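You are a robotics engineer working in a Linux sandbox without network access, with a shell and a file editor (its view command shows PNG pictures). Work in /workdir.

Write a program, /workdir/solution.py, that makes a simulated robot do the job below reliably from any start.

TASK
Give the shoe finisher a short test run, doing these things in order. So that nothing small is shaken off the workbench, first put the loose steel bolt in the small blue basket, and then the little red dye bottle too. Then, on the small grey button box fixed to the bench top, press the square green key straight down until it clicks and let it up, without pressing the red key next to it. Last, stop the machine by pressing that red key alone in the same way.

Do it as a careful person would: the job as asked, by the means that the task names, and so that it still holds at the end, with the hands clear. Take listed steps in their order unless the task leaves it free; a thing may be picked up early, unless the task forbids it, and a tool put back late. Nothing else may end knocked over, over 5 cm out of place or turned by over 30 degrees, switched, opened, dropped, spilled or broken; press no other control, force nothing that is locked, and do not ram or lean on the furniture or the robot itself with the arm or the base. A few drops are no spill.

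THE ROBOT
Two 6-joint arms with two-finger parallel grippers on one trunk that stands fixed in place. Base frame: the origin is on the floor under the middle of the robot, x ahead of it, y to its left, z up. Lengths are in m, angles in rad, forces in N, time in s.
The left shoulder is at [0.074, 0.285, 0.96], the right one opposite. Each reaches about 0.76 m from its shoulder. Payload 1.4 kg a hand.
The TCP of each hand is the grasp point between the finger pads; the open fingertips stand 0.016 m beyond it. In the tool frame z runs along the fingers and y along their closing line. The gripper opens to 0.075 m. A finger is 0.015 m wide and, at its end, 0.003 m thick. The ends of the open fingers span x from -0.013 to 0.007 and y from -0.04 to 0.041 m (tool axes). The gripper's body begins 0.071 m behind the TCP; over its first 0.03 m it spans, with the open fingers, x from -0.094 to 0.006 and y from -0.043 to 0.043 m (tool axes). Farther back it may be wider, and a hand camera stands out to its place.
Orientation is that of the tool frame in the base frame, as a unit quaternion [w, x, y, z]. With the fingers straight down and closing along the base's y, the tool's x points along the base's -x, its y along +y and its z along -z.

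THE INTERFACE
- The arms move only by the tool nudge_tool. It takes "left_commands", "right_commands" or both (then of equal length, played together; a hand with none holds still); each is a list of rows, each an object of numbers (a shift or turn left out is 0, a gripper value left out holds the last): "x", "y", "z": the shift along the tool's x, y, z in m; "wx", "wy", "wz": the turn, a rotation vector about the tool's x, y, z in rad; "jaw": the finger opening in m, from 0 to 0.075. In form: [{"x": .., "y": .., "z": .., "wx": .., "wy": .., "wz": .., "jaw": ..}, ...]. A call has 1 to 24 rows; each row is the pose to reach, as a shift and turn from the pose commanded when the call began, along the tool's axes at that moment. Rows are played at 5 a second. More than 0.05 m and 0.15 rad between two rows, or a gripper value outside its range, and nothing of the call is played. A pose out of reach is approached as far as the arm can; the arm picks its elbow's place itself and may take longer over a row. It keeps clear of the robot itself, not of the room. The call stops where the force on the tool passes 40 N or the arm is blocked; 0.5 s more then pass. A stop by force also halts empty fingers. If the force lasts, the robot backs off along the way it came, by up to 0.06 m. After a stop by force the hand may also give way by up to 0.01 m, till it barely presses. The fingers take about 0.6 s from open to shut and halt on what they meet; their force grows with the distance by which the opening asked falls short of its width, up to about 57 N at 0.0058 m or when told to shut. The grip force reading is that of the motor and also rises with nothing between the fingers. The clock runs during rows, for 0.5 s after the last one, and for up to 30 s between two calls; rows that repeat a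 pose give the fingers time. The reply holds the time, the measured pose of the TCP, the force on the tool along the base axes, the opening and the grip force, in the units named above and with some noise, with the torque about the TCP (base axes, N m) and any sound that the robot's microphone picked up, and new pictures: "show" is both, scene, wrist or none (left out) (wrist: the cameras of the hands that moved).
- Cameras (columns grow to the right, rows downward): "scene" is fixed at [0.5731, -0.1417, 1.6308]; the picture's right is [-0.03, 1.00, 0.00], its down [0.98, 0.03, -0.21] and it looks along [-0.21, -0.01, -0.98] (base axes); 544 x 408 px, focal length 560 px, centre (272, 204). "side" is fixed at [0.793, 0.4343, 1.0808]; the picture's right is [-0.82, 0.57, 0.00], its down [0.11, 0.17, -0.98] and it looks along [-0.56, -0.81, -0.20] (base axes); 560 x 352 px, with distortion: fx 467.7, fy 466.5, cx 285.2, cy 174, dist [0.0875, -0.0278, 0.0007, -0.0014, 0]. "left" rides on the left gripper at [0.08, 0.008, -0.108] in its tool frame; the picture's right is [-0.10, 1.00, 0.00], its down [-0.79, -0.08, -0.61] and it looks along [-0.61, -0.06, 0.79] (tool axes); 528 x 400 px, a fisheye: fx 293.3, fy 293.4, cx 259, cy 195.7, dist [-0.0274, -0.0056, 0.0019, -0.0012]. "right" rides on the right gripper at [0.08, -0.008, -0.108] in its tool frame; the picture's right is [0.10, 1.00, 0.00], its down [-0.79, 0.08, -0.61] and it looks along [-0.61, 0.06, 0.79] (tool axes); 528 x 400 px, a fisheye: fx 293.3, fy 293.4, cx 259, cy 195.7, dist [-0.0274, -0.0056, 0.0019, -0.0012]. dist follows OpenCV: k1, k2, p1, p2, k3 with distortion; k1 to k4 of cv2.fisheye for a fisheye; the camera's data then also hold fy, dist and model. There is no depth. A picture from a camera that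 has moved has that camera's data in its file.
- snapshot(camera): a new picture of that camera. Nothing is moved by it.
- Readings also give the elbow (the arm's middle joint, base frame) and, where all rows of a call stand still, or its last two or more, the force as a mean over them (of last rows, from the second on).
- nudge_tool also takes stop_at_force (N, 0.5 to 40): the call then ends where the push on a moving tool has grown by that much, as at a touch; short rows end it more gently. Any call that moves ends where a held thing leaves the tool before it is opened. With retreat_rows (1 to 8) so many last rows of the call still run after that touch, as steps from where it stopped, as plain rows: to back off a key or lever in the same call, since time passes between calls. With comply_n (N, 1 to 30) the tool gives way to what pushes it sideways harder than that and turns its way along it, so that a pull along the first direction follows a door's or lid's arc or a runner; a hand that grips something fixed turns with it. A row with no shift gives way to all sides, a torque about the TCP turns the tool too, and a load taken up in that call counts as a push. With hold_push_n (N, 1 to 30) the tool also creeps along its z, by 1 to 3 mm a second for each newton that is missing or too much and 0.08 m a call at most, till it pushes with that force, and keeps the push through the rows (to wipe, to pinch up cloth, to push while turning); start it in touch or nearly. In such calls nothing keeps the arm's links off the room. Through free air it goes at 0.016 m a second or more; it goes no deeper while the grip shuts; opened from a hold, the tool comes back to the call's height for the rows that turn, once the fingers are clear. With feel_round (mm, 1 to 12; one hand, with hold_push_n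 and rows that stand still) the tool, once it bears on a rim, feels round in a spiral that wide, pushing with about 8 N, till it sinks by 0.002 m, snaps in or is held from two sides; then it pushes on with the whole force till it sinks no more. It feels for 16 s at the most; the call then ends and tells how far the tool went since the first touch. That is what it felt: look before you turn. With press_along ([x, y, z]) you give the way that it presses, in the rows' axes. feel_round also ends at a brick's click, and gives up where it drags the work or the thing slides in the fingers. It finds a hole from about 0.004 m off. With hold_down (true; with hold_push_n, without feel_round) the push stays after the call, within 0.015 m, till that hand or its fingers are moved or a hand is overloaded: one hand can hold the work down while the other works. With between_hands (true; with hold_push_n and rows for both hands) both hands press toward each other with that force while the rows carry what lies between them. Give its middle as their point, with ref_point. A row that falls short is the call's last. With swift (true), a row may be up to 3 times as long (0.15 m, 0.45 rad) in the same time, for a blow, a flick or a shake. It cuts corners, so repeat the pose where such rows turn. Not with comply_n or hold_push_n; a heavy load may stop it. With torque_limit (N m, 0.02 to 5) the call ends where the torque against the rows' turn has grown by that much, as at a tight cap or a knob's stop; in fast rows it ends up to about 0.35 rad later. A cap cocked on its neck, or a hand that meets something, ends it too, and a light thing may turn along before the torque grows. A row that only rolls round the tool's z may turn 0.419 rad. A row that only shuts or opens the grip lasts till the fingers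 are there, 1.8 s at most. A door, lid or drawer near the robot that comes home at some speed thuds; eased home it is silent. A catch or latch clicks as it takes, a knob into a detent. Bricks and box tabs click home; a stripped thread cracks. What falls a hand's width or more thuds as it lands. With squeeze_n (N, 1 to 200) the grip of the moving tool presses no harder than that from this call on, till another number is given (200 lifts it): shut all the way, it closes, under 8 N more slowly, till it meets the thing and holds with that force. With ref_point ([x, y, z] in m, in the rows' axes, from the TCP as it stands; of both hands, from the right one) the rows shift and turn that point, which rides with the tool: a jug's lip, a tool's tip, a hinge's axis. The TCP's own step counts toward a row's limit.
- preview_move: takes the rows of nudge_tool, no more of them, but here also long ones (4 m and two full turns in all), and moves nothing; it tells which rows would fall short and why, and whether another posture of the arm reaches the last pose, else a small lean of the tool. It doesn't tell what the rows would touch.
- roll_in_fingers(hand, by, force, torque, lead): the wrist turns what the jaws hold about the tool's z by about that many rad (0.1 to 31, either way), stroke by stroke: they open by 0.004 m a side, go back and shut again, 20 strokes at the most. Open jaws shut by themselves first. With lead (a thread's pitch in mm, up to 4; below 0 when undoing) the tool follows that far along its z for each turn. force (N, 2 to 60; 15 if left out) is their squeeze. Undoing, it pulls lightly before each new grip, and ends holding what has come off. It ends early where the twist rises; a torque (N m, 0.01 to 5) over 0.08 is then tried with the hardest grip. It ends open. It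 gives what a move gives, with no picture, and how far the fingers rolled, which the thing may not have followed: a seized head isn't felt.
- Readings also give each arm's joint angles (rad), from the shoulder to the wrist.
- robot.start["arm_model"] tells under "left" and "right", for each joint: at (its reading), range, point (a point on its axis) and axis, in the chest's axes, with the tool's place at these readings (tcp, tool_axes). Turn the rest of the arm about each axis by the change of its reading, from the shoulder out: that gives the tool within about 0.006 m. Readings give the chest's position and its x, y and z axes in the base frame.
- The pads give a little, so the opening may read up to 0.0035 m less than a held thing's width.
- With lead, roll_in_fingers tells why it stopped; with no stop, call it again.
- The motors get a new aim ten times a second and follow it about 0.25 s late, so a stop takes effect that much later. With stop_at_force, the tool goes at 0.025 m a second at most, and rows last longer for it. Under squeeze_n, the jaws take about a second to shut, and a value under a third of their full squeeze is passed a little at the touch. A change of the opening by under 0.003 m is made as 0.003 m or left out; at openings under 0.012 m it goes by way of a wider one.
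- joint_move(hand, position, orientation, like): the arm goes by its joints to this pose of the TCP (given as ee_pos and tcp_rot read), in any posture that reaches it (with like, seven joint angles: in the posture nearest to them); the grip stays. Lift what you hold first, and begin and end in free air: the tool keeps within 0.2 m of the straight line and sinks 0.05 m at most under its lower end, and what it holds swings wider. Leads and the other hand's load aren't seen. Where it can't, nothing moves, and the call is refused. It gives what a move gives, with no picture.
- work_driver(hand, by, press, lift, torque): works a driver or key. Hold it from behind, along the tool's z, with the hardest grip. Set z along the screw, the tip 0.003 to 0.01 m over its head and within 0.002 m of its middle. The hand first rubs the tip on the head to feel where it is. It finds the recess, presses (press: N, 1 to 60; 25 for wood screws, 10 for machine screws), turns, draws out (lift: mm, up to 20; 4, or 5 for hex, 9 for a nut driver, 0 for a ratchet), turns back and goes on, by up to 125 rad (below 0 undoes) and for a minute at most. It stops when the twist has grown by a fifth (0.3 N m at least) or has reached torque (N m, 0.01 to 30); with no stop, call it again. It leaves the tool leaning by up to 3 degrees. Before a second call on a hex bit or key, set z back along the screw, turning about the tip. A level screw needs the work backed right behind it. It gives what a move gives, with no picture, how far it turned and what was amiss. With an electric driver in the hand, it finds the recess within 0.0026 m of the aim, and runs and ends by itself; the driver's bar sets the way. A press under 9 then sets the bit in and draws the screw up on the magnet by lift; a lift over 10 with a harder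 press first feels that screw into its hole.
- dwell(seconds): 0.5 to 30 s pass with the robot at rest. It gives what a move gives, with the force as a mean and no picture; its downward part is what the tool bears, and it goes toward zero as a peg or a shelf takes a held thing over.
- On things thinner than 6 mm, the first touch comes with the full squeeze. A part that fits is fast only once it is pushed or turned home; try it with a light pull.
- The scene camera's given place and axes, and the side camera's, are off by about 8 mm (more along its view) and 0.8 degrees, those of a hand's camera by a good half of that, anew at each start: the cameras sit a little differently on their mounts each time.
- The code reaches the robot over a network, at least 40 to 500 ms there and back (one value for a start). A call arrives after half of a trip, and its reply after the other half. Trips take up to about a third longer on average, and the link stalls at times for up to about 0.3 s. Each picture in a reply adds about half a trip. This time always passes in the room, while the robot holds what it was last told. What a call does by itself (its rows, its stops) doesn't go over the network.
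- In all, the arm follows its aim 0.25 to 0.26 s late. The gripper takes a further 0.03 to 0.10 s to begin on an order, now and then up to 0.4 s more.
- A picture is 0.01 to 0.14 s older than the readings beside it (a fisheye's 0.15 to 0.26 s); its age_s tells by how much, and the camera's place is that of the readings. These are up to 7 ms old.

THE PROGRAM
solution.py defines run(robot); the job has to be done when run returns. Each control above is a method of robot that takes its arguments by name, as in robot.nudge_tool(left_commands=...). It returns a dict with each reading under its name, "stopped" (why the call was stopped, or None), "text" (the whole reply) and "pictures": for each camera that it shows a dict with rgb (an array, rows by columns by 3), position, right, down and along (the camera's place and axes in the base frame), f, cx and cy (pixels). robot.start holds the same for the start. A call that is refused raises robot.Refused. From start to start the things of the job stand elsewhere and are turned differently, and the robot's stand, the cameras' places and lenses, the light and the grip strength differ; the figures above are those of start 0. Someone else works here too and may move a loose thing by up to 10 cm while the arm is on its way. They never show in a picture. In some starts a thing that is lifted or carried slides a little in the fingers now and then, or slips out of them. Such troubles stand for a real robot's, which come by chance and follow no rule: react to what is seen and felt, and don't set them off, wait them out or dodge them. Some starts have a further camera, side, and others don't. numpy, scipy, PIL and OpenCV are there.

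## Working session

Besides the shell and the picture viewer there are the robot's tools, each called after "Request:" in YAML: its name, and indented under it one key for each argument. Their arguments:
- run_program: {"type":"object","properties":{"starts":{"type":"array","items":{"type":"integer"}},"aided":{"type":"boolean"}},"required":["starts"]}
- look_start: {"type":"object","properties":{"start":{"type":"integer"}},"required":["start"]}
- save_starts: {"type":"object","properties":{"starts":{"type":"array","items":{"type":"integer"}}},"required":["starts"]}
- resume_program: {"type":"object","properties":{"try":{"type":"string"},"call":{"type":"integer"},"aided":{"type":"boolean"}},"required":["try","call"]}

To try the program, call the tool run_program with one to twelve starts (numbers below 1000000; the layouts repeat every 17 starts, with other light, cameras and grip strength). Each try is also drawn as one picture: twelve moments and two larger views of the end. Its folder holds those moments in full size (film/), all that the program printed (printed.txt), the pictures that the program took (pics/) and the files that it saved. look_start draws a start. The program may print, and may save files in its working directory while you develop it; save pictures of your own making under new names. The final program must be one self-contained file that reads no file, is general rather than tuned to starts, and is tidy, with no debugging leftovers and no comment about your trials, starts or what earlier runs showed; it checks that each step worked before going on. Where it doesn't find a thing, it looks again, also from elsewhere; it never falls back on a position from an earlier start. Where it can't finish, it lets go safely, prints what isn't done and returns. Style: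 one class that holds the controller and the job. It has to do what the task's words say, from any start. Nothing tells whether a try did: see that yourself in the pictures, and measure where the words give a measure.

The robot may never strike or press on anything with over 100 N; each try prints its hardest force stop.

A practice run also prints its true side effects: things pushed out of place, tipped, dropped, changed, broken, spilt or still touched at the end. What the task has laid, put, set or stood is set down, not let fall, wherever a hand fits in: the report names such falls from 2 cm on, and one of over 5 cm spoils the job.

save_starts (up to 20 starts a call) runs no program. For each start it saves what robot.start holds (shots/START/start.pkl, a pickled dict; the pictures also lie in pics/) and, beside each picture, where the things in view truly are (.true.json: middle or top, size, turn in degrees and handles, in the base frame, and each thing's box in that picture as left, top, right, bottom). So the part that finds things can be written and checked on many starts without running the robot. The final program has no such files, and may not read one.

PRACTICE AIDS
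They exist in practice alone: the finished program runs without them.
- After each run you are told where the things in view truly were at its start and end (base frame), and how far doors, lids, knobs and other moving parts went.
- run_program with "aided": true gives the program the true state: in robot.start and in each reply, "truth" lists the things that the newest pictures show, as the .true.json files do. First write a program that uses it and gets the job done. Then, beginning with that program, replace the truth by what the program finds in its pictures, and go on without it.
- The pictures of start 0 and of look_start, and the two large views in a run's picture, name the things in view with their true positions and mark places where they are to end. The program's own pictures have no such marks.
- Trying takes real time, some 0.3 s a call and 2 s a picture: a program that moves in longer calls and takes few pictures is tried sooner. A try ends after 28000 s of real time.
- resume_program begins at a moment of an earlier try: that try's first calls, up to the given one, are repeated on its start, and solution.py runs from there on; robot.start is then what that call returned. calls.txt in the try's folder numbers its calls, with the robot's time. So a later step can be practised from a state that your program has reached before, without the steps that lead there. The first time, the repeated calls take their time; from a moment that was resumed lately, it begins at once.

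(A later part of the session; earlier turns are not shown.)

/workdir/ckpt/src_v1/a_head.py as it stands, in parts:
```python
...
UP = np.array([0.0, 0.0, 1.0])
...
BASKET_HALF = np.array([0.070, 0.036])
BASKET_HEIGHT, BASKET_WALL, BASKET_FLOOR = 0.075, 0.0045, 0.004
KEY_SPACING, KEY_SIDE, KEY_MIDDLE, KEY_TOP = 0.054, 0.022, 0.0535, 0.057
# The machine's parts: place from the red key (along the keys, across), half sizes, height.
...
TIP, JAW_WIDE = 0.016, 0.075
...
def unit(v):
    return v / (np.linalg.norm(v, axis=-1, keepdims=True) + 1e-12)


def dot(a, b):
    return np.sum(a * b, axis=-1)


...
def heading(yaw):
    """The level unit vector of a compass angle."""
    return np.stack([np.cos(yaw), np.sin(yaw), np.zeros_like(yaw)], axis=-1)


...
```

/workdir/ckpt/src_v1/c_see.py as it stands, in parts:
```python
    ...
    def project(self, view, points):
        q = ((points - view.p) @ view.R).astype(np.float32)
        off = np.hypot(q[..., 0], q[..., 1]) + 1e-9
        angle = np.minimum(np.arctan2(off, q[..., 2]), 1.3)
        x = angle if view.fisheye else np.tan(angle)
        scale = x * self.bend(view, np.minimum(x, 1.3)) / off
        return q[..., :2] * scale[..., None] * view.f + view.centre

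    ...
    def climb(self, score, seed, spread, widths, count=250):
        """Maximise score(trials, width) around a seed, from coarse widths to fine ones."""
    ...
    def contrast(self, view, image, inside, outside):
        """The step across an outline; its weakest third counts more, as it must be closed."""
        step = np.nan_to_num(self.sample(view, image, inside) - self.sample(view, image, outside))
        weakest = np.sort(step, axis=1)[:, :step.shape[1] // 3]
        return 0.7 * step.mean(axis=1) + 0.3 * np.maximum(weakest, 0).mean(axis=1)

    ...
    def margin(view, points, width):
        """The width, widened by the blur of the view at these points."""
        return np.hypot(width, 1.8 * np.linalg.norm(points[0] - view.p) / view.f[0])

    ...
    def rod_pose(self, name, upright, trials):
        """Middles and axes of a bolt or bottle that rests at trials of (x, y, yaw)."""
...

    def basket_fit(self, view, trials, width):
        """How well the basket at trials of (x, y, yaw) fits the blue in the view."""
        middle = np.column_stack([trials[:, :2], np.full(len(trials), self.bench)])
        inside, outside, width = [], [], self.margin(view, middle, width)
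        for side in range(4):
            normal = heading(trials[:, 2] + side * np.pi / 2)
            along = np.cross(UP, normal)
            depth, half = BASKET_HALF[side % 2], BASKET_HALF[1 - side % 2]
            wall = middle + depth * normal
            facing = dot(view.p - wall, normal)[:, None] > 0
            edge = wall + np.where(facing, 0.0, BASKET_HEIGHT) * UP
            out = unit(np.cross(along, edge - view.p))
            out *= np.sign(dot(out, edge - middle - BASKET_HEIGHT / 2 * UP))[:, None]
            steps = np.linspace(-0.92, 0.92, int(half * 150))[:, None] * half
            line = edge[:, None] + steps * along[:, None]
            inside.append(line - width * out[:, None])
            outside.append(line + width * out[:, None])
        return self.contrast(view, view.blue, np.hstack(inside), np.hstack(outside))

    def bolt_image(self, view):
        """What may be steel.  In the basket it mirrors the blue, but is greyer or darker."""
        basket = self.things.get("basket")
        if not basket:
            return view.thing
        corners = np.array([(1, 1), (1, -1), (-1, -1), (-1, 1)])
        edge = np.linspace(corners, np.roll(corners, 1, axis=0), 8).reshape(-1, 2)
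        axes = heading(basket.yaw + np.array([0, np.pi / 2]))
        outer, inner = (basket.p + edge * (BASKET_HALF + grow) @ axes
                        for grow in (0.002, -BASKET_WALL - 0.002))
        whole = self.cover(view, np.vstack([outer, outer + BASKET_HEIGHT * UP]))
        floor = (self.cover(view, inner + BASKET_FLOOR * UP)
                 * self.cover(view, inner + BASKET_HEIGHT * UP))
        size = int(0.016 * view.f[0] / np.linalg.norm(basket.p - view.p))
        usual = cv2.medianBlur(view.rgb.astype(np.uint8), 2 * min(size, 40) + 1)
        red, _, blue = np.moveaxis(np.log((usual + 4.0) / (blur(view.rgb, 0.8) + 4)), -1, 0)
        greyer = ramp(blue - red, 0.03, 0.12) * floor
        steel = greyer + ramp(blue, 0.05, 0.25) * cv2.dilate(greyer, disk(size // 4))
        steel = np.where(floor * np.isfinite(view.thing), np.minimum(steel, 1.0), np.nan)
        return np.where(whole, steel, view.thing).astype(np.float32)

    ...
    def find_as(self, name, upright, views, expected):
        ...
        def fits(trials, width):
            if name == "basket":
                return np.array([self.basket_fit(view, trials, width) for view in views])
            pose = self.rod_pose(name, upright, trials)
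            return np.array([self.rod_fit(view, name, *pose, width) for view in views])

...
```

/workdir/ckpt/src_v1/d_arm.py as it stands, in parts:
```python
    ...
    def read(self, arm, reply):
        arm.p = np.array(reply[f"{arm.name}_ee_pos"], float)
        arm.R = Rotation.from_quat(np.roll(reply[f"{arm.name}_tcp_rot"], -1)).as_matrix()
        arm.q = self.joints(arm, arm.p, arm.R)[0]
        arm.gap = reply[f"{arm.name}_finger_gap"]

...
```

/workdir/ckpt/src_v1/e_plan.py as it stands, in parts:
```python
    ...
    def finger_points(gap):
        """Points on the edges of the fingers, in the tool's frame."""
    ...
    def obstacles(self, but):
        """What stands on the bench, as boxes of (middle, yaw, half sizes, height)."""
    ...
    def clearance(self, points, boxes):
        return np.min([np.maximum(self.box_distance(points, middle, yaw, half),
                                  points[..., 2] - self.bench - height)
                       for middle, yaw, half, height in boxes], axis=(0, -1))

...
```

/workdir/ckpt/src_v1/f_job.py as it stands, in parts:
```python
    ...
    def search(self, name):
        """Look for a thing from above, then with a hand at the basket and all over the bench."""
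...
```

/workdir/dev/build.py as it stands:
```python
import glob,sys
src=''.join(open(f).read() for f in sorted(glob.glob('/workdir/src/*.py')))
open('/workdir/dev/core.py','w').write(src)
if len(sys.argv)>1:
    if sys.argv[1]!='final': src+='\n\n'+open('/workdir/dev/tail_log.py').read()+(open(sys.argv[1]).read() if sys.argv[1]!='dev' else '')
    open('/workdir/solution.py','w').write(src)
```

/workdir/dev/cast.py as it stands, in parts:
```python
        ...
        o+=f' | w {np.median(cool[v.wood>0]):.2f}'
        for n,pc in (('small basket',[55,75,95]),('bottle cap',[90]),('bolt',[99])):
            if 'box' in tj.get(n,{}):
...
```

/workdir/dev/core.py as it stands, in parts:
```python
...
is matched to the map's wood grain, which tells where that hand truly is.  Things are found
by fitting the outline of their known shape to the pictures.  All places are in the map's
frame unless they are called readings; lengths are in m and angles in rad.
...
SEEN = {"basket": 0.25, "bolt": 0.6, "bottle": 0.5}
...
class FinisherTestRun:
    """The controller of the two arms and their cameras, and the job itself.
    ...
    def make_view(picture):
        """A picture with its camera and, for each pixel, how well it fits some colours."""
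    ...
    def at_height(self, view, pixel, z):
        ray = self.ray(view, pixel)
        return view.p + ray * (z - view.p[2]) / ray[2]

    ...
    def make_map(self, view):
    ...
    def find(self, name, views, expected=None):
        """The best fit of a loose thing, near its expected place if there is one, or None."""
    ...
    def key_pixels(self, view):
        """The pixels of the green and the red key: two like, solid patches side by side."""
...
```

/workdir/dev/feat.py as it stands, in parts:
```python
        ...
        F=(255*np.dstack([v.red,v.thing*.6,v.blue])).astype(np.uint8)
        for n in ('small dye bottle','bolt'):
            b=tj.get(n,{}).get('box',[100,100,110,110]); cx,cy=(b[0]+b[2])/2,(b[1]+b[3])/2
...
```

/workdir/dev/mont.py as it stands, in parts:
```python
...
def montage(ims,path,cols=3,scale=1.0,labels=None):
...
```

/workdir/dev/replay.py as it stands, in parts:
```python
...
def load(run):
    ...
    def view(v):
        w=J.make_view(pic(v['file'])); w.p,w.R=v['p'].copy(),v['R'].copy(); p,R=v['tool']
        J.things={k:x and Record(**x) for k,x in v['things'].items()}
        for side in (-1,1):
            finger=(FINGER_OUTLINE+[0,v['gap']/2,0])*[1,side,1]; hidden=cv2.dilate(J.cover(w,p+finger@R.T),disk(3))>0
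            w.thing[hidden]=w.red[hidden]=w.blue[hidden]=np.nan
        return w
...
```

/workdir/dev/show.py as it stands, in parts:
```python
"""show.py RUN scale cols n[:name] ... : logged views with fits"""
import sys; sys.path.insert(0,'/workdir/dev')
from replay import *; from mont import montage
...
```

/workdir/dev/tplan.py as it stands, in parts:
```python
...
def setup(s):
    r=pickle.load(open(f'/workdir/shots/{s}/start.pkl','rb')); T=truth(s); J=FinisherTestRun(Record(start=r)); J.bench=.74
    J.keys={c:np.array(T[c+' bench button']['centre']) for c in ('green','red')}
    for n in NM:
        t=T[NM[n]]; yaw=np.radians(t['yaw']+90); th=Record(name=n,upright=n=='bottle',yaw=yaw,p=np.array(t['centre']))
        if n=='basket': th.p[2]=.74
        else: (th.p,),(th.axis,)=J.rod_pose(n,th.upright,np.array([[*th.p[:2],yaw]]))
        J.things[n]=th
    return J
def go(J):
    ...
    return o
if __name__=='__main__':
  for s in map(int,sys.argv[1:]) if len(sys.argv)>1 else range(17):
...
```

```bash
cd /workdir && cat > dev/tsee.py <<'EOF'
import os,pickle,sys,time,json,glob; sys.path.insert(0,'/workdir/dev')
from core import *
np.set_printoptions(linewidth=200,suppress=True,precision=0)
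def truth(s):
    return {t['name']:t for f in glob.glob(f'/workdir/shots/{s}/pics/*.true.json') for t in json.load(open(f))['things']}
NM={'bolt':'bolt','bottle':'small dye bottle','basket':'small basket'}
def blank():
    J=FinisherTestRun.__new__(FinisherTestRun); J.things=dict.fromkeys(SEEN); J.random=np.random.default_rng(0); J.bench=.74; J.keys=None; J.missed={n:[] for n in SEEN}; return J
if __name__=='__main__':
  for s in range(int(sys.argv[1]),int(sys.argv[2])):
    r=pickle.load(open(f'/workdir/shots/{s}/start.pkl','rb')); T=truth(s); J=blank()
    v=J.make_view(r['pictures']['scene']); k=J.key_pixels(v); o=f'{s:2d} '
    if not k: print(s,'NO KEYS'); continue
    h,w=v.light.shape; edge=min(min(u[0],u[1],w-u[0],h-u[1]) for u in k)
    g,rd=[J.at_height(v,u,.7935) for u in k]; J.bench=v.p[2]-(v.p[2]-.7935)*.054/np.linalg.norm(g-rd)-.0535
    g,rd=[J.at_height(v,u,J.bench+.0535) for u in k]; off=(g-T['green bench button']['centre'])[:2]; J.keys={'green':g,'red':rd}
    J.make_map(v); views=[v]; o+=f'{J.bench:.3f} e{edge:.0f} {1e3*off}'
    for n in ('basket','bolt','bottle'):
        f=J.things[n]=J.find(n,views); t=T.get(NM[n])
        if not f: o+=f' | {n} NONE'; continue
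        e=np.linalg.norm((f.p-t["centre"])[:2]-off)*1e3 if t else -1
        o+=f' | {f.score:.2f} {e:.0f}'+('!!!' if e>12 else '')+('' if n!='bottle' or f.upright else ' LYING')
    print(o)
EOF
(python dev/tsee.py 17 38 > /tmp/a.txt &  python dev/tsee.py 38 60 > /tmp/b.txt; wait); cat /tmp/a.txt /tmp/b.txt
```

```text
17 0.742 e101 [  4. -21.] | 0.99 6 | 0.95 3 | 0.72 4
18 0.744 e35 [6. 4.] | 0.79 1 | 0.95 0 | 0.79 0
19 0.741 e118 [0. 7.] | 0.98 2 | 0.94 1 | 0.81 3
20 0.743 e93 [11.  5.] | 0.63 1 | 0.95 2 | 0.73 2
21 0.757 e47 [ 2. -8.] | 0.94 2 | 0.79 3 | 0.76 4
22 0.760 e144 [-11. -13.] | 0.92 2 | 0.98 3 | bottle NONE
23 0.737 e144 [ 0. -0.] | 0.96 4 | 0.98 4 | 0.74 6
24 0.727 e125 [12.  4.] | 1.00 3 | 1.00 2 | 0.76 1
25 0.736 e98 [-1.  4.] | 0.98 3 | 0.96 5 | 0.82 5
26 0.752 e60 [ 13. -19.] | 0.97 2 | 0.97 2 | 0.74 3
27 0.742 e121 [17.  0.] | 0.98 4 | 0.95 3 | 0.72 4
28 0.733 e48 [-8. 15.] | 0.96 4 | 0.82 6 | 0.81 6
29 0.719 e38 [-3. -6.] | 0.99 0 | 0.96 2 | 0.81 2
30 0.732 e111 [-16.   3.] | 0.97 1 | 0.84 2 | 0.76 3
31 0.754 e67 [ -8. -30.] | 1.00 1 | 0.93 4 | 0.77 1
32 0.735 e118 [-9.  5.] | 1.00 1 | 0.98 1 | 0.78 1
33 0.753 e120 [ 3. -7.] | 0.99 1 | 0.94 2 | 0.75 1
34 0.747 e129 [ 8. -4.] | 0.99 2 | 0.87 1 | 0.65 4
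35 0.736 e38 [ 4. 10.] | 0.82 3 | 0.97 2 | 0.76 2
36 0.745 e71 [4. 5.] | 1.00 5 | 0.94 6 | 0.78 8
37 0.748 e112 [-2.  2.] | 1.00 1 | 0.95 2 | 0.71 3
38 0.746 e147 [  2. -13.] | 0.96 2 | 0.90 3 | 0.77 4
39 0.741 e48 [10.  6.] | 1.00 3 | 0.98 1 | 0.78 1
40 0.719 e89 [ -9. -17.] | 0.98 2 | 0.96 1 | 0.72 2
41 0.758 e151 [-11.   8.] | 0.99 5 | 0.92 4 | 0.78 2
42 0.718 e116 [-12.  12.] | 0.99 2 | 0.96 6 | 0.78 4
43 0.730 e76 [-18.   1.] | 0.97 2 | 0.99 3 | 0.78 5
44 0.741 e151 [-16.  -4.] | 1.00 4 | 0.96 1 | 0.72 1
45 0.737 e53 [-17.  -6.] | 0.93 1 | 0.86 2 | 0.79 3
46 0.717 e24 [ 14. -15.] | 1.00 0 | 0.97 1 | 0.84 3
47 0.748 e117 [ -7. -14.] | 0.94 2 | 0.92 3 | 0.78 3
48 0.712 e112 [-4. -1.] | 1.00 3 | 0.88 1 | 0.76 1
49 0.747 e146 [-4.  2.] | 0.93 3 | 0.98 2 | 0.67 4
50 0.749 e61 [-5.  8.] | 1.00 1 | 0.90 2 | 0.75 2
51 0.716 e65 [-0. 13.] | 1.00 1 | 0.73 3 | 0.73 0
52 0.758 e69 [ 18. -23.] | 0.98 3 | 0.87 2 | 0.76 3
53 0.739 e150 [17.  7.] | 0.99 4 | 0.95 3 | 0.74 5
54 0.748 e75 [-1. -6.] | 1.00 3 | 0.89 2 | 0.73 1
55 0.735 e106 [9. 9.] | 1.00 2 | 0.92 2 | 0.74 2
56 0.747 e29 [  3. -19.] | 1.00 3 | 0.97 2 | 0.78 1
57 0.729 e122 [-12.  -6.] | 0.99 3 | 0.99 2 | 0.68 3
58 0.747 e105 [2. 4.] | 1.00 2 | 0.91 3 | 0.73 5
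59 0.732 e90 [-2.  2.] | 0.96 3 | 0.94 3 | 0.81 5
```

```bash
cd /workdir && python - <<'EOF'
import re
s=open('src/c_see.py').read()
old=s[s.index("    def basket_fit("):s.index("    def bolt_image(")]
new='''    def box_fit(self, view, image, foot, yaw, half, height, width):
        """How well upright boxes, standing on these points, fit a colour image of the view."""
        inside, outside, width = [], [], self.margin(view, foot, width)
        for side in range(4):
            normal = heading(yaw + side * np.pi / 2)
            along = np.cross(UP, normal)
            wall, span = foot + half[side % 2] * normal, half[1 - side % 2]
            facing = dot(view.p - wall, normal)[:, None] > 0
            edge = wall + np.where(facing, 0.0, height) * UP
            out = unit(np.cross(along, edge - view.p))
            out *= np.sign(dot(out, edge - foot - height / 2 * UP))[:, None]
            steps = np.linspace(-0.92, 0.92, max(5, int(span * 150)))[:, None] * span
            line = edge[:, None] + steps * along[:, None]
            inside.append(line - width * out[:, None])
            outside.append(line + width * out[:, None])
        return self.contrast(view, image, np.hstack(inside), np.hstack(outside))

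'''
s=s.replace(old,new)
s=s.replace('''                return np.array([self.basket_fit(view, trials, width) for view in views])
''','''                foot = np.column_stack([trials[:, :2], np.full(len(trials), self.bench)])
                return np.array([self.box_fit(view, view.blue, foot, trials[:, 2], BASKET_HALF,
                                              BASKET_HEIGHT, width) for view in views])
''')
s+='''
    def fit_keys(self, view):
        """How far the view shows the two keys from their places on the map, or None."""
        along = self.keys["red"] - self.keys["green"]

        def fit(shifts, width):
            yaw = np.full(len(shifts), np.arctan2(along[1], along[0]))
            return np.mean([
                self.box_fit(view, image, self.keys[colour] - KEY_HEIGHT / 2 * UP + shifts, yaw,
                             (KEY_SIDE / 2,) * 2, KEY_HEIGHT, width)
                for colour, image in (("green", view.key_green), ("red", view.key_red))], axis=0)

        def score(shifts, width):
            return fit(shifts, width) * np.exp(-np.square(shifts / 0.05).sum(axis=1))

        grid = np.array(list(product(*(np.arange(-n, n + 1, 3) for n in (24, 24, 12))))) / 1000
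        shift = self.climb(score, grid[np.argmax(score(grid, 0.003))], [0.003] * 3,
                           np.array([3, 2.5, 2, 1.5, 1, 1, 1]) / 1000)
        view.key_fit = fit(shift[None], 0.0015)[0]
        return shift
'''
open('src/c_see.py','w').write(s)
s=open('src/a_head.py').read()
s=s.replace("KEY_SPACING, KEY_SIDE, KEY_MIDDLE, KEY_TOP = 0.054, 0.022, 0.0535, 0.057","KEY_SPACING, KEY_SIDE, KEY_HEIGHT, KEY_MIDDLE, KEY_TOP = 0.054, 0.022, 0.007, 0.0535, 0.057")
open('src/a_head.py','w').write(s)
s=open('dev/replay.py').read()
s=s.replace("w.thing[hidden]=w.red[hidden]=w.blue[hidden]=np.nan","w.thing[hidden]=w.red[hidden]=w.blue[hidden]=w.key_red[hidden]=w.key_green[hidden]=np.nan")
open('dev/replay.py','w').write(s)
EOF
python dev/build.py; cat > dev/tkey.py <<'EOF'
import sys,time; sys.path.insert(0,'/workdir/dev')
from replay import *
for run in sys.argv[1:]:
    J,V,view,S=load(run); o=run[4:]+' '
    for v in V:
        if v['gap']>0.003: continue
        w=view(v); P,Q=v['tool']; low=(P+J.finger_points(0)@Q.T)[:,2].min()-J.bench
        t=time.time(); d=J.fit_keys(w)
        o+=f"\n  {v['n']} h{1e3*low:.0f}{'' if v['ok'] else 'F'} p{np.degrees(np.arccos(-Q[2,2])):.0f} {w.key_fit:.2f} {1e3*d}"
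    print(o)
EOF
python dev/tkey.py 008_start14 008_start15 006_start2 007_start7 | paste - - - | column -t -s$'\t'
```

```text
bash: column: command not found
```

```bash
cd /workdir && python dev/tkey.py 008_start14 008_start15 006_start2 007_start7 | paste - - -
```

```text
start14 	  75 h153 p49 0.68 [ 3.8 -5.9 -4.3]	  77 h71 p48 0.65 [ 3.8 -6.9 -1.3]
  79 h58 p48 0.40 [  5.1 -26.4  -1.5]	  81 h58 p51 0.43 [  4.4 -21.3   1.5]	  83 h55 p51 0.37 [  5.6 -28.5   0.1]
  90 h154 p47 0.78 [ 4.   2.5 -3.1]	  92 h71 p48 0.80 [ 7.3 -5.9 -4.2]	  94 h71 p48 0.82 [ 7.2 -8.2 -3.9]
  96 h54 p48 0.62 [10.1 -5.5 -3.6]	  98 h48F p48 0.58 [11.3 -5.6 -4. ]	  100 h48F p48 0.61 [12.5 -4.8 -4.4]
  102 h46F p48 0.59 [11.8 -5.6 -5.7]	  104 h45F p48 0.59 [12.6 -3.9 -7.2]	  106 h44F p48 0.58 [11.1 -4.8 -8.3]
  108 h42F p48 0.56 [ 9.4 -5.  -9.9]	  110 h32F p47 0.27 [-15.9 -23.9 -14.3]	  112 h29F p47 0.00 [-21.8 -12.6   2. ]
  118 h149 p48 0.77 [ 4.7  1.5 -3.3]	  120 h76 p49 0.78 [  5.8 -10.2  -3.8]	  122 h75 p47 0.71 [ 4.  -0.9 -1.6]
  124 h64F p47 0.66 [ 7.3  1.3 -1.1]	  126 h71 p48 0.75 [  7.5 -10.2  -4. ]	  129 h52F p48 0.62 [10.6 -5.2 -5.6]
  131 h49F p47 0.53 [ 9.7 -2.9 -6.6]	  133 h47F p48 0.52 [11.  -3.5 -6.7]	start15 
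  70 h150 p35 0.51 [ 3.  -1.6 -3.6]	  72 h74 p36 0.21 [-2.7 -1.3 -0.2]	  74 h69 p35 0.21 [11.  -1.6 -5.7]
  76 h66 p35 0.19 [ 6.6 -0.7 -3.8]	  78 h74 p36 0.21 [-2.2 -1.  -0.1]	  80 h56F p36 0.02 [ 5.8 13.4  7.9]
  82 h54F p36 0.02 [ 3.4 12.2  8.6]	  84 h51F p36 0.01 [ 5.6 13.5  4.2]	  89 h152 p33 0.66 [ 3.3 -0.  -4. ]
  91 h76 p32 0.30 [10.3  1.2 -3.5]	  93 h55F p32 0.18 [ 3.9 -0.4 -3.1]	  95 h53F p32 0.15 [ 2.2  2.5 -3.7]
  97 h50F p32 0.11 [14.1 -1.4  3.6]	start2 	  64 h151 p28 0.72 [ 1.8  3.1 -2.6]
  66 h68 p27 0.63 [ 2.7  1.9 -2. ]	  68 h53 p28 0.59 [ 5.5  1.3 -3.7]	  74 h151 p24 0.78 [ 1.9  2.4 -1.8]
  76 h76 p24 0.57 [ 2.1  3.  -1.2]	  78 h65 p23 0.60 [ 2.7  3.4 -1.2]	  80 h69 p24 0.60 [ 2.4  3.4 -1.6]
  82 h57 p24 0.57 [ 2.3  2.7 -0.8]	  84 h54 p24 0.50 [ 1.5  1.9 -0.2]	start7 
  69 h150 p36 0.72 [ 3.9  0.8 -4.7]	  71 h73 p36 0.65 [ 3.8  0.2 -2.8]	  73 h55 p36 0.49 [ 3.1 -0.5 -2.1]
  75 h52 p36 0.50 [ 5.3 -1.1 -3.2]	  77 h50 p36 0.53 [ 8.2 -1.7 -4. ]	  83 h148 p31 0.49 [ 3.1  3.5 -4.6]
  85 h75 p32 0.59 [ 2.1  2.5 -2.7]	  87 h55 p32 0.44 [ 3.5  3.9 -2.9]	  89 h53 p32 0.40 [ 4.9  4.7 -3.5]
```

```bash
cd /workdir && cat > dev/showkey.py <<'EOF'
import sys; sys.path.insert(0,'/workdir/dev')
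from replay import *; from mont import montage
ims=[];lab=[];cur=None
for a in sys.argv[1:]:
    if not a.isdigit(): J,V,view,S=load(a); continue
    v=[v for v in V if v['n']==int(a)][0]; w=view(v); d=J.fit_keys(w)
    c=np.mean([J.project(w,k+(d if d is not None else 0)) for k in J.keys.values()],axis=0); x0,y0=int(np.clip(c[0]-90,0,528-180)),int(np.clip(c[1]-55,0,400-110))
    K=2.4; crop=lambda im:cv2.resize(im[y0:y0+110,x0:x0+180],None,fx=K,fy=K,interpolation=cv2.INTER_CUBIC)
    im=crop(w.rgb.astype(np.uint8)); al=J.keys['red']-J.keys['green']; ax=heading(np.arctan2(al[1],al[0])+np.array([0,np.pi/2]))
    for k in J.keys.values():
        P=np.array([k+(d if d is not None else 0)+np.array([a,b])*KEY_SIDE/2@ax+z*KEY_HEIGHT/2*UP for a in(-1,1) for b in(-1,1) for z in(-1,1)])
        for u in J.project(w,P): cv2.circle(im,tuple(np.rint(((u-[x0,y0]+.5)*K-.5)*4).astype(int)),5,(0,255,255),-1,cv2.LINE_AA,2)
    P,Q=v['tool']; u=J.project(w,P+Q@[.007,0,TIP]); cv2.circle(im,tuple(np.rint(((u-[x0,y0]+.5)*K-.5)*4).astype(int)),8,(255,255,0),-1,cv2.LINE_AA,2)
    ims.append(im); lab.append(f'{a} {w.key_fit:.2f} {d if d is None else 1e3*d}')
montage(ims,'/workdir/view/m.png',3,1,lab)
EOF
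python dev/showkey.py 008_start15 70 72 80 89 91 95 008_start14 77 79 94 96 007_start7 71 73
```

```text
(no output)
```

View /workdir/view/m.png

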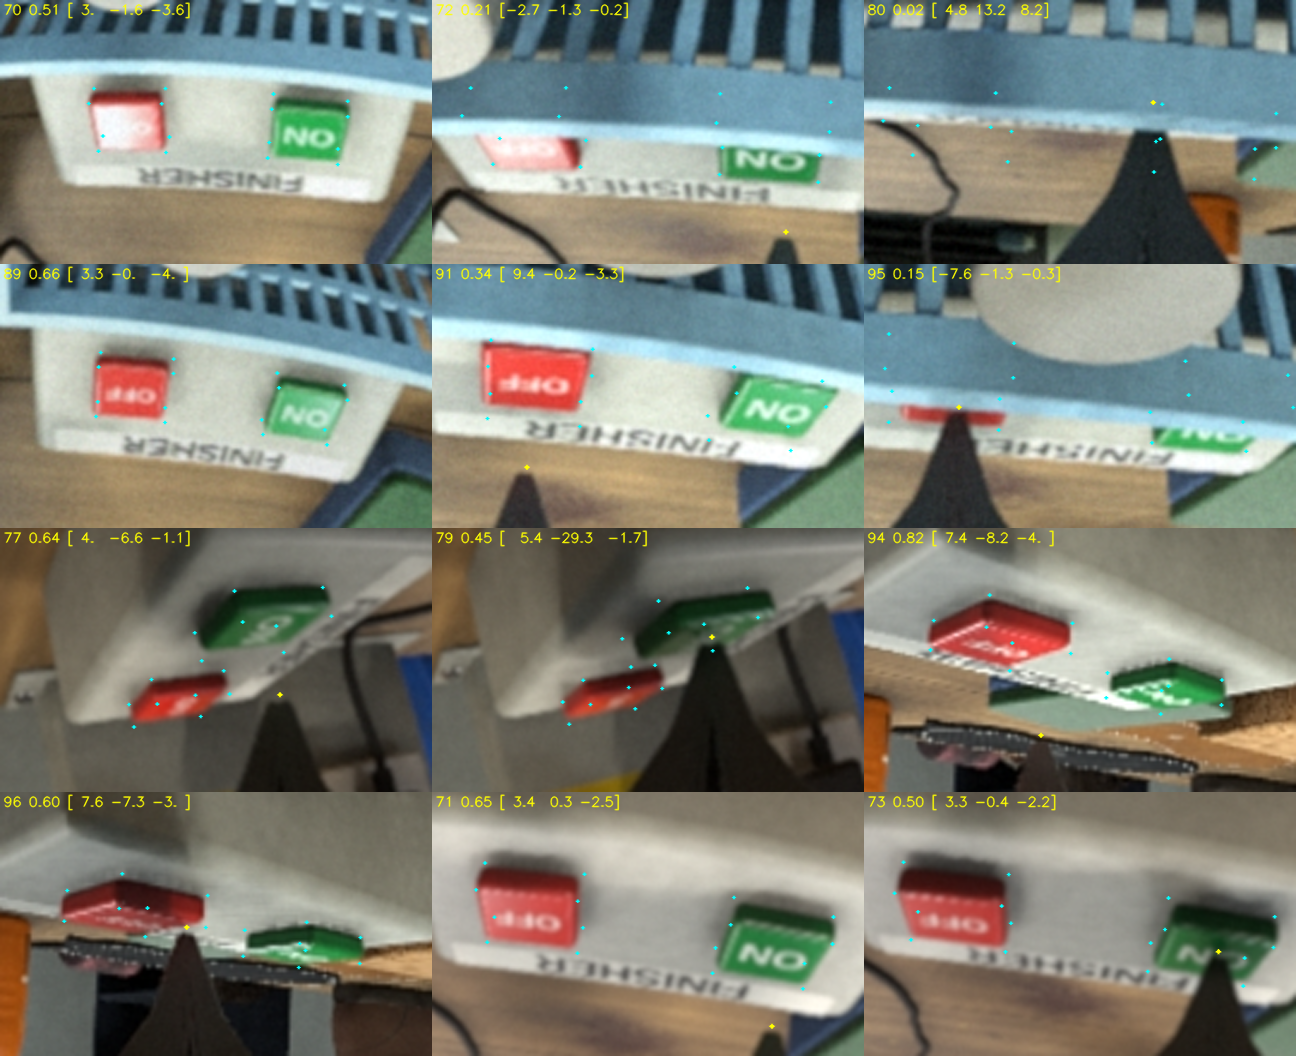

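```bash
cd /workdir && cat > dev/tkey2.py <<'EOF'
import sys,time; sys.path.insert(0,'/workdir/dev')
from replay import *; import core
W=[]
for run in ['006_start0','006_start2','006_start3','007_start5','007_start7','007_start8','008_start10','008_start13']:
    J,V,view,S=load(run)
    for v in V:
        P,Q=v['tool']; low=(P+J.finger_points(0)@Q.T)[:,2].min()-J.bench
        if v['gap']<0.003 and v['ok'] and low>.064: 
            w=view(v); W.append((J.keys,Record(p=w.p,R=w.R,f=w.f,centre=w.centre,dist=w.dist,fisheye=True,key_red=w.key_red,key_green=w.key_green),low))
for side,h in [(22,7),(21,5),(20,5),(20,4),(20,6),(19,5)]:
    core.KEY_SIDE,core.KEY_HEIGHT=side/1e3,h/1e3; D=[];F=[]
    for k,w,low in W:
        J.keys=k; D.append(J.fit_keys(w)); F.append(w.key_fit)
    D=np.array(D)*1e3; hi=np.array([w[2]>.1 for w in W])
    print(side,h,'%.3f'%np.mean(F),'hover',D[hi].mean(0),D[hi].std(0),'low',D[~hi].mean(0),D[~hi].std(0))
EOF
python dev/tkey2.py; python - <<'EOF'
import glob,re,numpy as np
R=[]
for f in sorted(glob.glob('/workdir/runs/00[678]*/log.txt')):
    n=0
    for l in open(f):
        m=re.search(r'#(\d+) look (\w) cc (\S+) (FAIL)? ?d \[(.*)\] tip (\S+)',l)
        if m:
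            n+=1
            if n>2: R.append((f.split('/')[3][9:],int(m[1]),float(m[3]),bool(m[4]),np.linalg.norm(np.array(m[5].split(),float)),float(m[6])))
for lo,hi in [(0,.45),(.45,.5),(.5,.55),(.55,.6),(.6,.7),(.7,1)]:
    a=[r for r in R if lo<=r[2]<hi and not r[3]]; d=[r[4] for r in a if r[5]<130]; d2=[r[4] for r in a if r[5]>=130]
    print(lo,hi,len(d),np.round(np.percentile(d,[50,90,100]),1) if d else '',len(d2),np.round(np.percentile(d2,[50,90,100]),1) if d2 else '')
print([(r[0],r[1],r[2],round(r[4]),r[5]) for r in R if r[4]>6 and r[5]<130])
print([(r[0],r[1],r[2],r[5]) for r in R if r[3] and r[0]!='14'])
EOF
```

```text
22 7 0.667 hover [ 2.3  1.2 -3.4] [1.3 2.1 1.4] low [ 2.   1.1 -2. ] [1.1 1.5 0.9]
21 5 0.845 hover [ 0.1  0.6 -0.5] [0.7 0.8 1. ] low [ 0.   0.5 -0.3] [0.8 0.6 1. ]
20 5 0.845 hover [-0.7  0.1  0.9] [0.9 0.9 1. ] low [-0.9 -0.2  0.7] [1.  0.8 1.1]
20 4 0.838 hover [-1.2 -0.2  1.6] [0.9 1.  1. ] low [-1.3 -0.5  1.3] [1.2 1.1 1.3]
20 6 0.844 hover [-0.5  0.2  0.4] [0.8 0.8 0.9] low [-0.3  0.3 -0. ] [1.  0.6 1. ]
19 5 0.824 hover [-1.4 -0.5  2.2] [1.  1.3 1.3] low [-1.5 -0.6  1.5] [1.3 1.1 1.3]
0 0.45 0  0 
0.45 0.5 10 [ 4.5 12.1 15.6] 1 [6. 6. 6.]
0.5 0.55 5 [1.1 1.9 2.2] 0 
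0.55 0.6 10 [1.4 2.4 2.5] 3 [5.3 8.3 9. ]
0.6 0.7 59 [1.  2.7 5.1] 25 [ 4.7 10.1 15.6]
0.7 1 278 [1.  2.3 8.2] 114 [ 3.6  8.9 15.5]
[('6', 78, 0.73, 8, 71.8), ('14', 79, 0.47, 16, 57.8), ('14', 92, 0.49, 12, 71.1), ('14', 120, 0.48, 9, 76.3), ('14', 122, 0.46, 6, 75.2), ('14', 126, 0.46, 8, 70.9), ('15', 23, 0.82, 6, 95.0), ('15', 42, 0.7, 8, 78.8)]
[('2', 42, 0.36, 40.3), ('15', 80, 0.0, 55.7), ('15', 82, 0.0, 54.1), ('15', 84, 0.0, 51.0), ('15', 93, 0.0, 54.7), ('15', 95, 0.0, 53.2), ('15', 97, 0.0, 50.1)]
```

```bash
cd /workdir; cat dev/tplan.py; python - <<'EOF'
import pickle,numpy as np
Z=[]
for s in range(60):
    r=pickle.load(open(f'/workdir/shots/{s}/start.pkl','rb')); Z.append([*r['left_ee_pos'],*r['right_ee_pos'],*r['chest position'],r['left_finger_gap'],'side' in r['pictures']])
Z=np.array(Z,float); np.set_printoptions(precision=3,suppress=True,linewidth=200); print(Z.min(0)); print(Z.max(0))
EOF
```

```text
import sys; sys.path.insert(0,'/workdir/dev')
from tsee import *
def ang(R): return np.degrees(Rotation.from_matrix(R@turn([0,np.pi,0])).as_euler('ZXY'))[[0,2,1]]*[1,-1,1]
def setup(s):
    r=pickle.load(open(f'/workdir/shots/{s}/start.pkl','rb')); T=truth(s); J=FinisherTestRun(Record(start=r)); J.bench=.74
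    J.keys={c:np.array(T[c+' bench button']['centre']) for c in ('green','red')}
    for n in NM:
        t=T[NM[n]]; yaw=np.radians(t['yaw']+90); th=Record(name=n,upright=n=='bottle',yaw=yaw,p=np.array(t['centre']))
        if n=='basket': th.p[2]=.74
        else: (th.p,),(th.axis,)=J.rod_pose(n,th.upright,np.array([[*th.p[:2],yaw]]))
        J.things[n]=th
    return J
def go(J):
    o=''
    for n in ('bolt','bottle'):
        th=J.things[n]; P=[J.plan_pick(a,th) for a in J.arms]; pl=min(P,key=lambda p:p.cost); a=pl.arm
        a.held=Record(name=n,upright=th.upright,p=(th.p-pl.p)@pl.R,axis=th.axis@pl.R,up=pl.R[2])
        q=J.plan_place(a); f=q.p+J.finger_points(JAW_TO_RELEASE[n])@q.R.T
        o+=f' |{n[:3]} {a.name[0]} {pl.cost:4.1f} {ang(pl.R)}> {q.cost:4.1f} {ang(q.R)} s{q.trial[0]*1e3:3.0f} f{q.fall*1e3:2.0f} c{J.room_in_basket(f)*1e3:.0f}'
        th.p=q.p+q.R@a.held.p; ax=q.R@a.held.axis; th.yaw=np.arctan2(ax[1],ax[0]); a.held=None
    for c in ('red',):
        pl=min([J.plan_press(a,c) for a in J.arms],key=lambda p:p.cost); o+=f' |{c} {pl.arm.name[0]} {pl.cost:4.1f} {ang(pl.R)}'
    return o
if __name__=='__main__':
  for s in map(int,sys.argv[1:]) if len(sys.argv)>1 else range(17):
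    J=setup(s); t0=time.time(); o=go(J); print(f'{s:2d}',o,'%.0fs'%(time.time()-t0))
[ 0.23   0.021  1.004  0.25  -0.478  0.884 -0.    -0.     0.96   0.075  1.   ]
[ 0.326  0.498  1.03   0.397 -0.023  1.031  0.     0.     0.96   0.075  1.   ]
```

```bash
cd /workdir && cat > dev/tplan2.py <<'EOF'
import sys; sys.path.insert(0,'/workdir/dev')
from tplan import *
import copy
rng=np.random.default_rng(int(sys.argv[1])); N=int(sys.argv[2]); which=sys.argv[3].split(',')
def edge_ok(J,p,m):
    g,r=J.keys['green'],J.keys['red']; al=unit(r-g); aw=np.cross(UP,al); aw*=np.sign(aw@r); return (p-r)@aw>-.295+m
def foot(J,th):
    half=BASKET_HALF if th.name=='basket' else np.array([.013,.013]) if th.upright else np.array([.023,.007])
    c=np.array([(a,b) for a in np.linspace(-1,1,7) for b in np.linspace(-1,1,5)])
    P=th.p+c*half@heading(th.yaw+np.array([0,np.pi/2])); P[:,2]=.74; return P
bad=0;tot=0;cs=[]
for s in range(17):
    J0=setup(s)
    for k in range(N):
        J=copy.copy(J0); J.things=copy.deepcopy(J0.things); n=which[k%len(which)]; th=J.things[n]; p0=th.p.copy()
        while 1:
            th.p=p0+rng.uniform(.04,.1)*heading(np.array(rng.uniform(0,7)))
            if n=='bolt': th.yaw=rng.uniform(0,7); (th.p,),(th.axis,)=J.rod_pose(n,False,np.array([[*th.p[:2],th.yaw]]))
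            P=foot(J,th)
            if J.clearance(P,J.obstacles([n]))>.012 and all(edge_ok(J,p,.005) for p in P): break
        o=go(J); c=[float(x) for x in __import__('re').findall(r'(?:[lr]|>) +(\d+\.\d) ',o)]; tot+=1; cs.append(c[:4])
        if max(c[:4])>7.5: bad+=1; print(s,n,(1e3*th.p[:2]) if 0 else 1e3*(P.mean(0)[:2]),o[:o.index('|red')])
print(bad,tot)
EOF
(python dev/tplan2.py 1 6 bolt,bottle > /tmp/a.txt & python dev/tplan2.py 2 4 basket > /tmp/b.txt; wait); cat /tmp/a.txt /tmp/b.txt
```

```text
3 bolt [ 557. -121.]  |bol r 15.9 [-10.  19.  -6.]>  1.0 [-4.  8. -1.] s 24 f 4 c4 |bot l  0.2 [-30.  19.   0.]>  0.2 [-80.  20.   0.] s-23 f 0 c7 
1 102
0 68
```

```bash
cd /workdir && cat > dev/theld.py <<'EOF'
"""true in-hand pose over time, by map-frame-free differences"""
import sys,pickle,glob; import numpy as np
np.set_printoptions(linewidth=200,suppress=True,precision=0)
NM={'bolt':'bolt','bottle':'small dye bottle'}
for a in sys.argv[1:]:
  for d in sorted(glob.glob(f'/workdir/runs/{a}*')):
    V=pickle.load(open(d+'/views.pkl','rb')); o=d.split('/')[-1]; last=None
    for v in V:
        if not v['held']: last=None; continue
        n=v['held']['name']; t=v['truth'][NM[n]]; P,Q=v['tool']; b=v['things']['basket']
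        if b is None: continue
        off=b['p']-(np.array(v['truth']['small basket']['centre'])*[1,1,0]+[0,0,.74])
        e=(np.array(t['centre'])+off-P)@Q-v['held']['p']
        if last!=n: o+=f' |{n}'
        last=n; o+=f" {v['n']}{1e3*e[[0,2]]}t{t.get('tilt')}".replace('. ',' ').replace('.]',']')
    print(o)
EOF
python dev/theld.py 006 007 008
```

```text
006_start0 |bolt 20[-0  2]t9 22[-0  2]t10 24[1 1]t10 26[2 0]t10 |bottle 46[2 1]t5 48[-1  2]t0 50[-2  3]t1 53[-1  2]t1
006_start1 |bolt 22[3 0]t12 24[ 2 -0]t14 26[ 2 -1]t13 28[ 2 -1]t13 30[ 1 -1]t13 32[ 2 -1]t13 |bottle 54[3 2]t1 56[3 1]t1 58[0 3]t1 60[0 2]t1 63[0 1]t1
006_start2 |bolt 23[ 0 -0]t20 25[4 1]t21 27[ 2 -2]t21 29[ 3 -2]t21 |bottle 47[1 2]t4 49[1 1]t0 51[2 2]t1 53[1 0]t1 56[2 0]t1
006_start3 |bolt 22[3 0]t16 24[4 0]t16 26[ 4 -0]t17 28[ 3 -0]t17 |bottle 50[3 6]t1 52[4 5]t1 54[2 6]t1 56[3 4]t1 59[2 4]t0
007_start4 |bolt 23[ 2 -1]t18 25[ 2 -1]t21 27[ 3 -2]t21 29[ 3 -2]t21 31[ 3 -2]t22 33[ 3 -2]t22 |bottle 57[ 3 -1]t2 59[ 5 -2]t1 61[ 3 -1]t2 63[ 6 -2]t2 66[ 6 -3]t2
007_start5 |bolt 25[ 0 -1]t16 27[ 0 -0]t15 29[0 0]t16 31[1 0]t16 33[ 1 -1]t16 35[ 1 -1]t16 |bottle 55[5 1]t2 57[ 6 -0]t0 59[4 1]t0 62[3 0]t0
007_start6 |bolt 32[0 1]t171 34[2 1]t171 36[2 1]t171 38[3 0]t170 40[2 0]t170 |bottle 60[ 4 -0]t5 62[2 1]t3 64[1 1]t3 67[1 1]t3
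007_start7 |bolt 21[2 0]t12 23[4 0]t15 25[1 1]t15 27[1 1]t15 29[0 2]t15 |bottle 49[3 2]t2 51[ 6 -2]t3 53[ 5 -1]t3 55[ 7 -2]t3 57[ 6 -2]t3 60[ 6 -2]t0
007_start8 |bolt 32[1 2]t21 34[1 1]t19 36[1 1]t18 38[1 1]t18 |bottle 56[3 1]t6 58[3 1]t2 60[2 1]t2 62[2 1]t3 65[2 1]t2
007_start9 |bolt 29[-2  1]t26 31[-3  1]t24 33[-2  1]t23 35[-2  1]t23 |bottle 53[2 1]t4 55[3 1]t2 57[2 1]t3 59[3 1]t2 61[3 0]t1 65[ 3 -0]t1
008_start10 |bolt 21[0 1]t22 23[0 1]t23 25[-0  0]t23 27[-0  0]t23 |bottle 47[2 1]t2 49[2 0]t1 51[2 0]t0 53[3 1]t1 56[3 1]t1
008_start11 |bolt 22[ 1 -0]t9 24[ 2 -0]t8 26[ 1 -0]t9 28[2 0]t8 |bottle 48[ 1 -0]t2 50[1 0]t2 52[1 1]t2 55[1 1]t2
008_start12 |bolt 25[ 3 -0]t11 27[ 3 -0]t10 29[ 2 -0]t10 31[2 0]t10 |bottle 50[0 1]t1 52[-1  1]t1 54[-0  1]t1 57[-1  1]t0
008_start13 |bolt 22[-3  1]t39 24[-2  1]t42 26[1 0]t42 28[2 0]t42 |bottle 48[3 2]t5 50[2 2]t1 52[2 2]t0 54[1 1]t1 57[2 0]t1
008_start14 |bolt 28[ 1 -1]t5 30[-0 -0]t5 32[-2  0]t5 34[-2  0]t6 |bottle 54[-0  5]t2 56[1 5]t1 58[-2  6]t2 60[0 6]t1 62[-2  6]t2 64[0 6]t2 67[1 5]t1
008_start15 |bolt 21[1 0]t36 23[ 2 -0]t28 25[ 1 -0]t27 27[ 1 -0]t28 29[ 1 -1]t28 31[ 2 -0]t27 |bottle 53[-1  3]t2 55[-0  3]t1 57[-1  3]t1 59[-1  2]t1 62[-1  2]t1
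008_start16 |bolt 23[1 2]t24 25[-1  2]t23 27[-0  1]t22 29[-2  2]t22 |bottle 47[2 1]t1 49[1 2]t1 51[2 1]t2 54[3 1]t0
```

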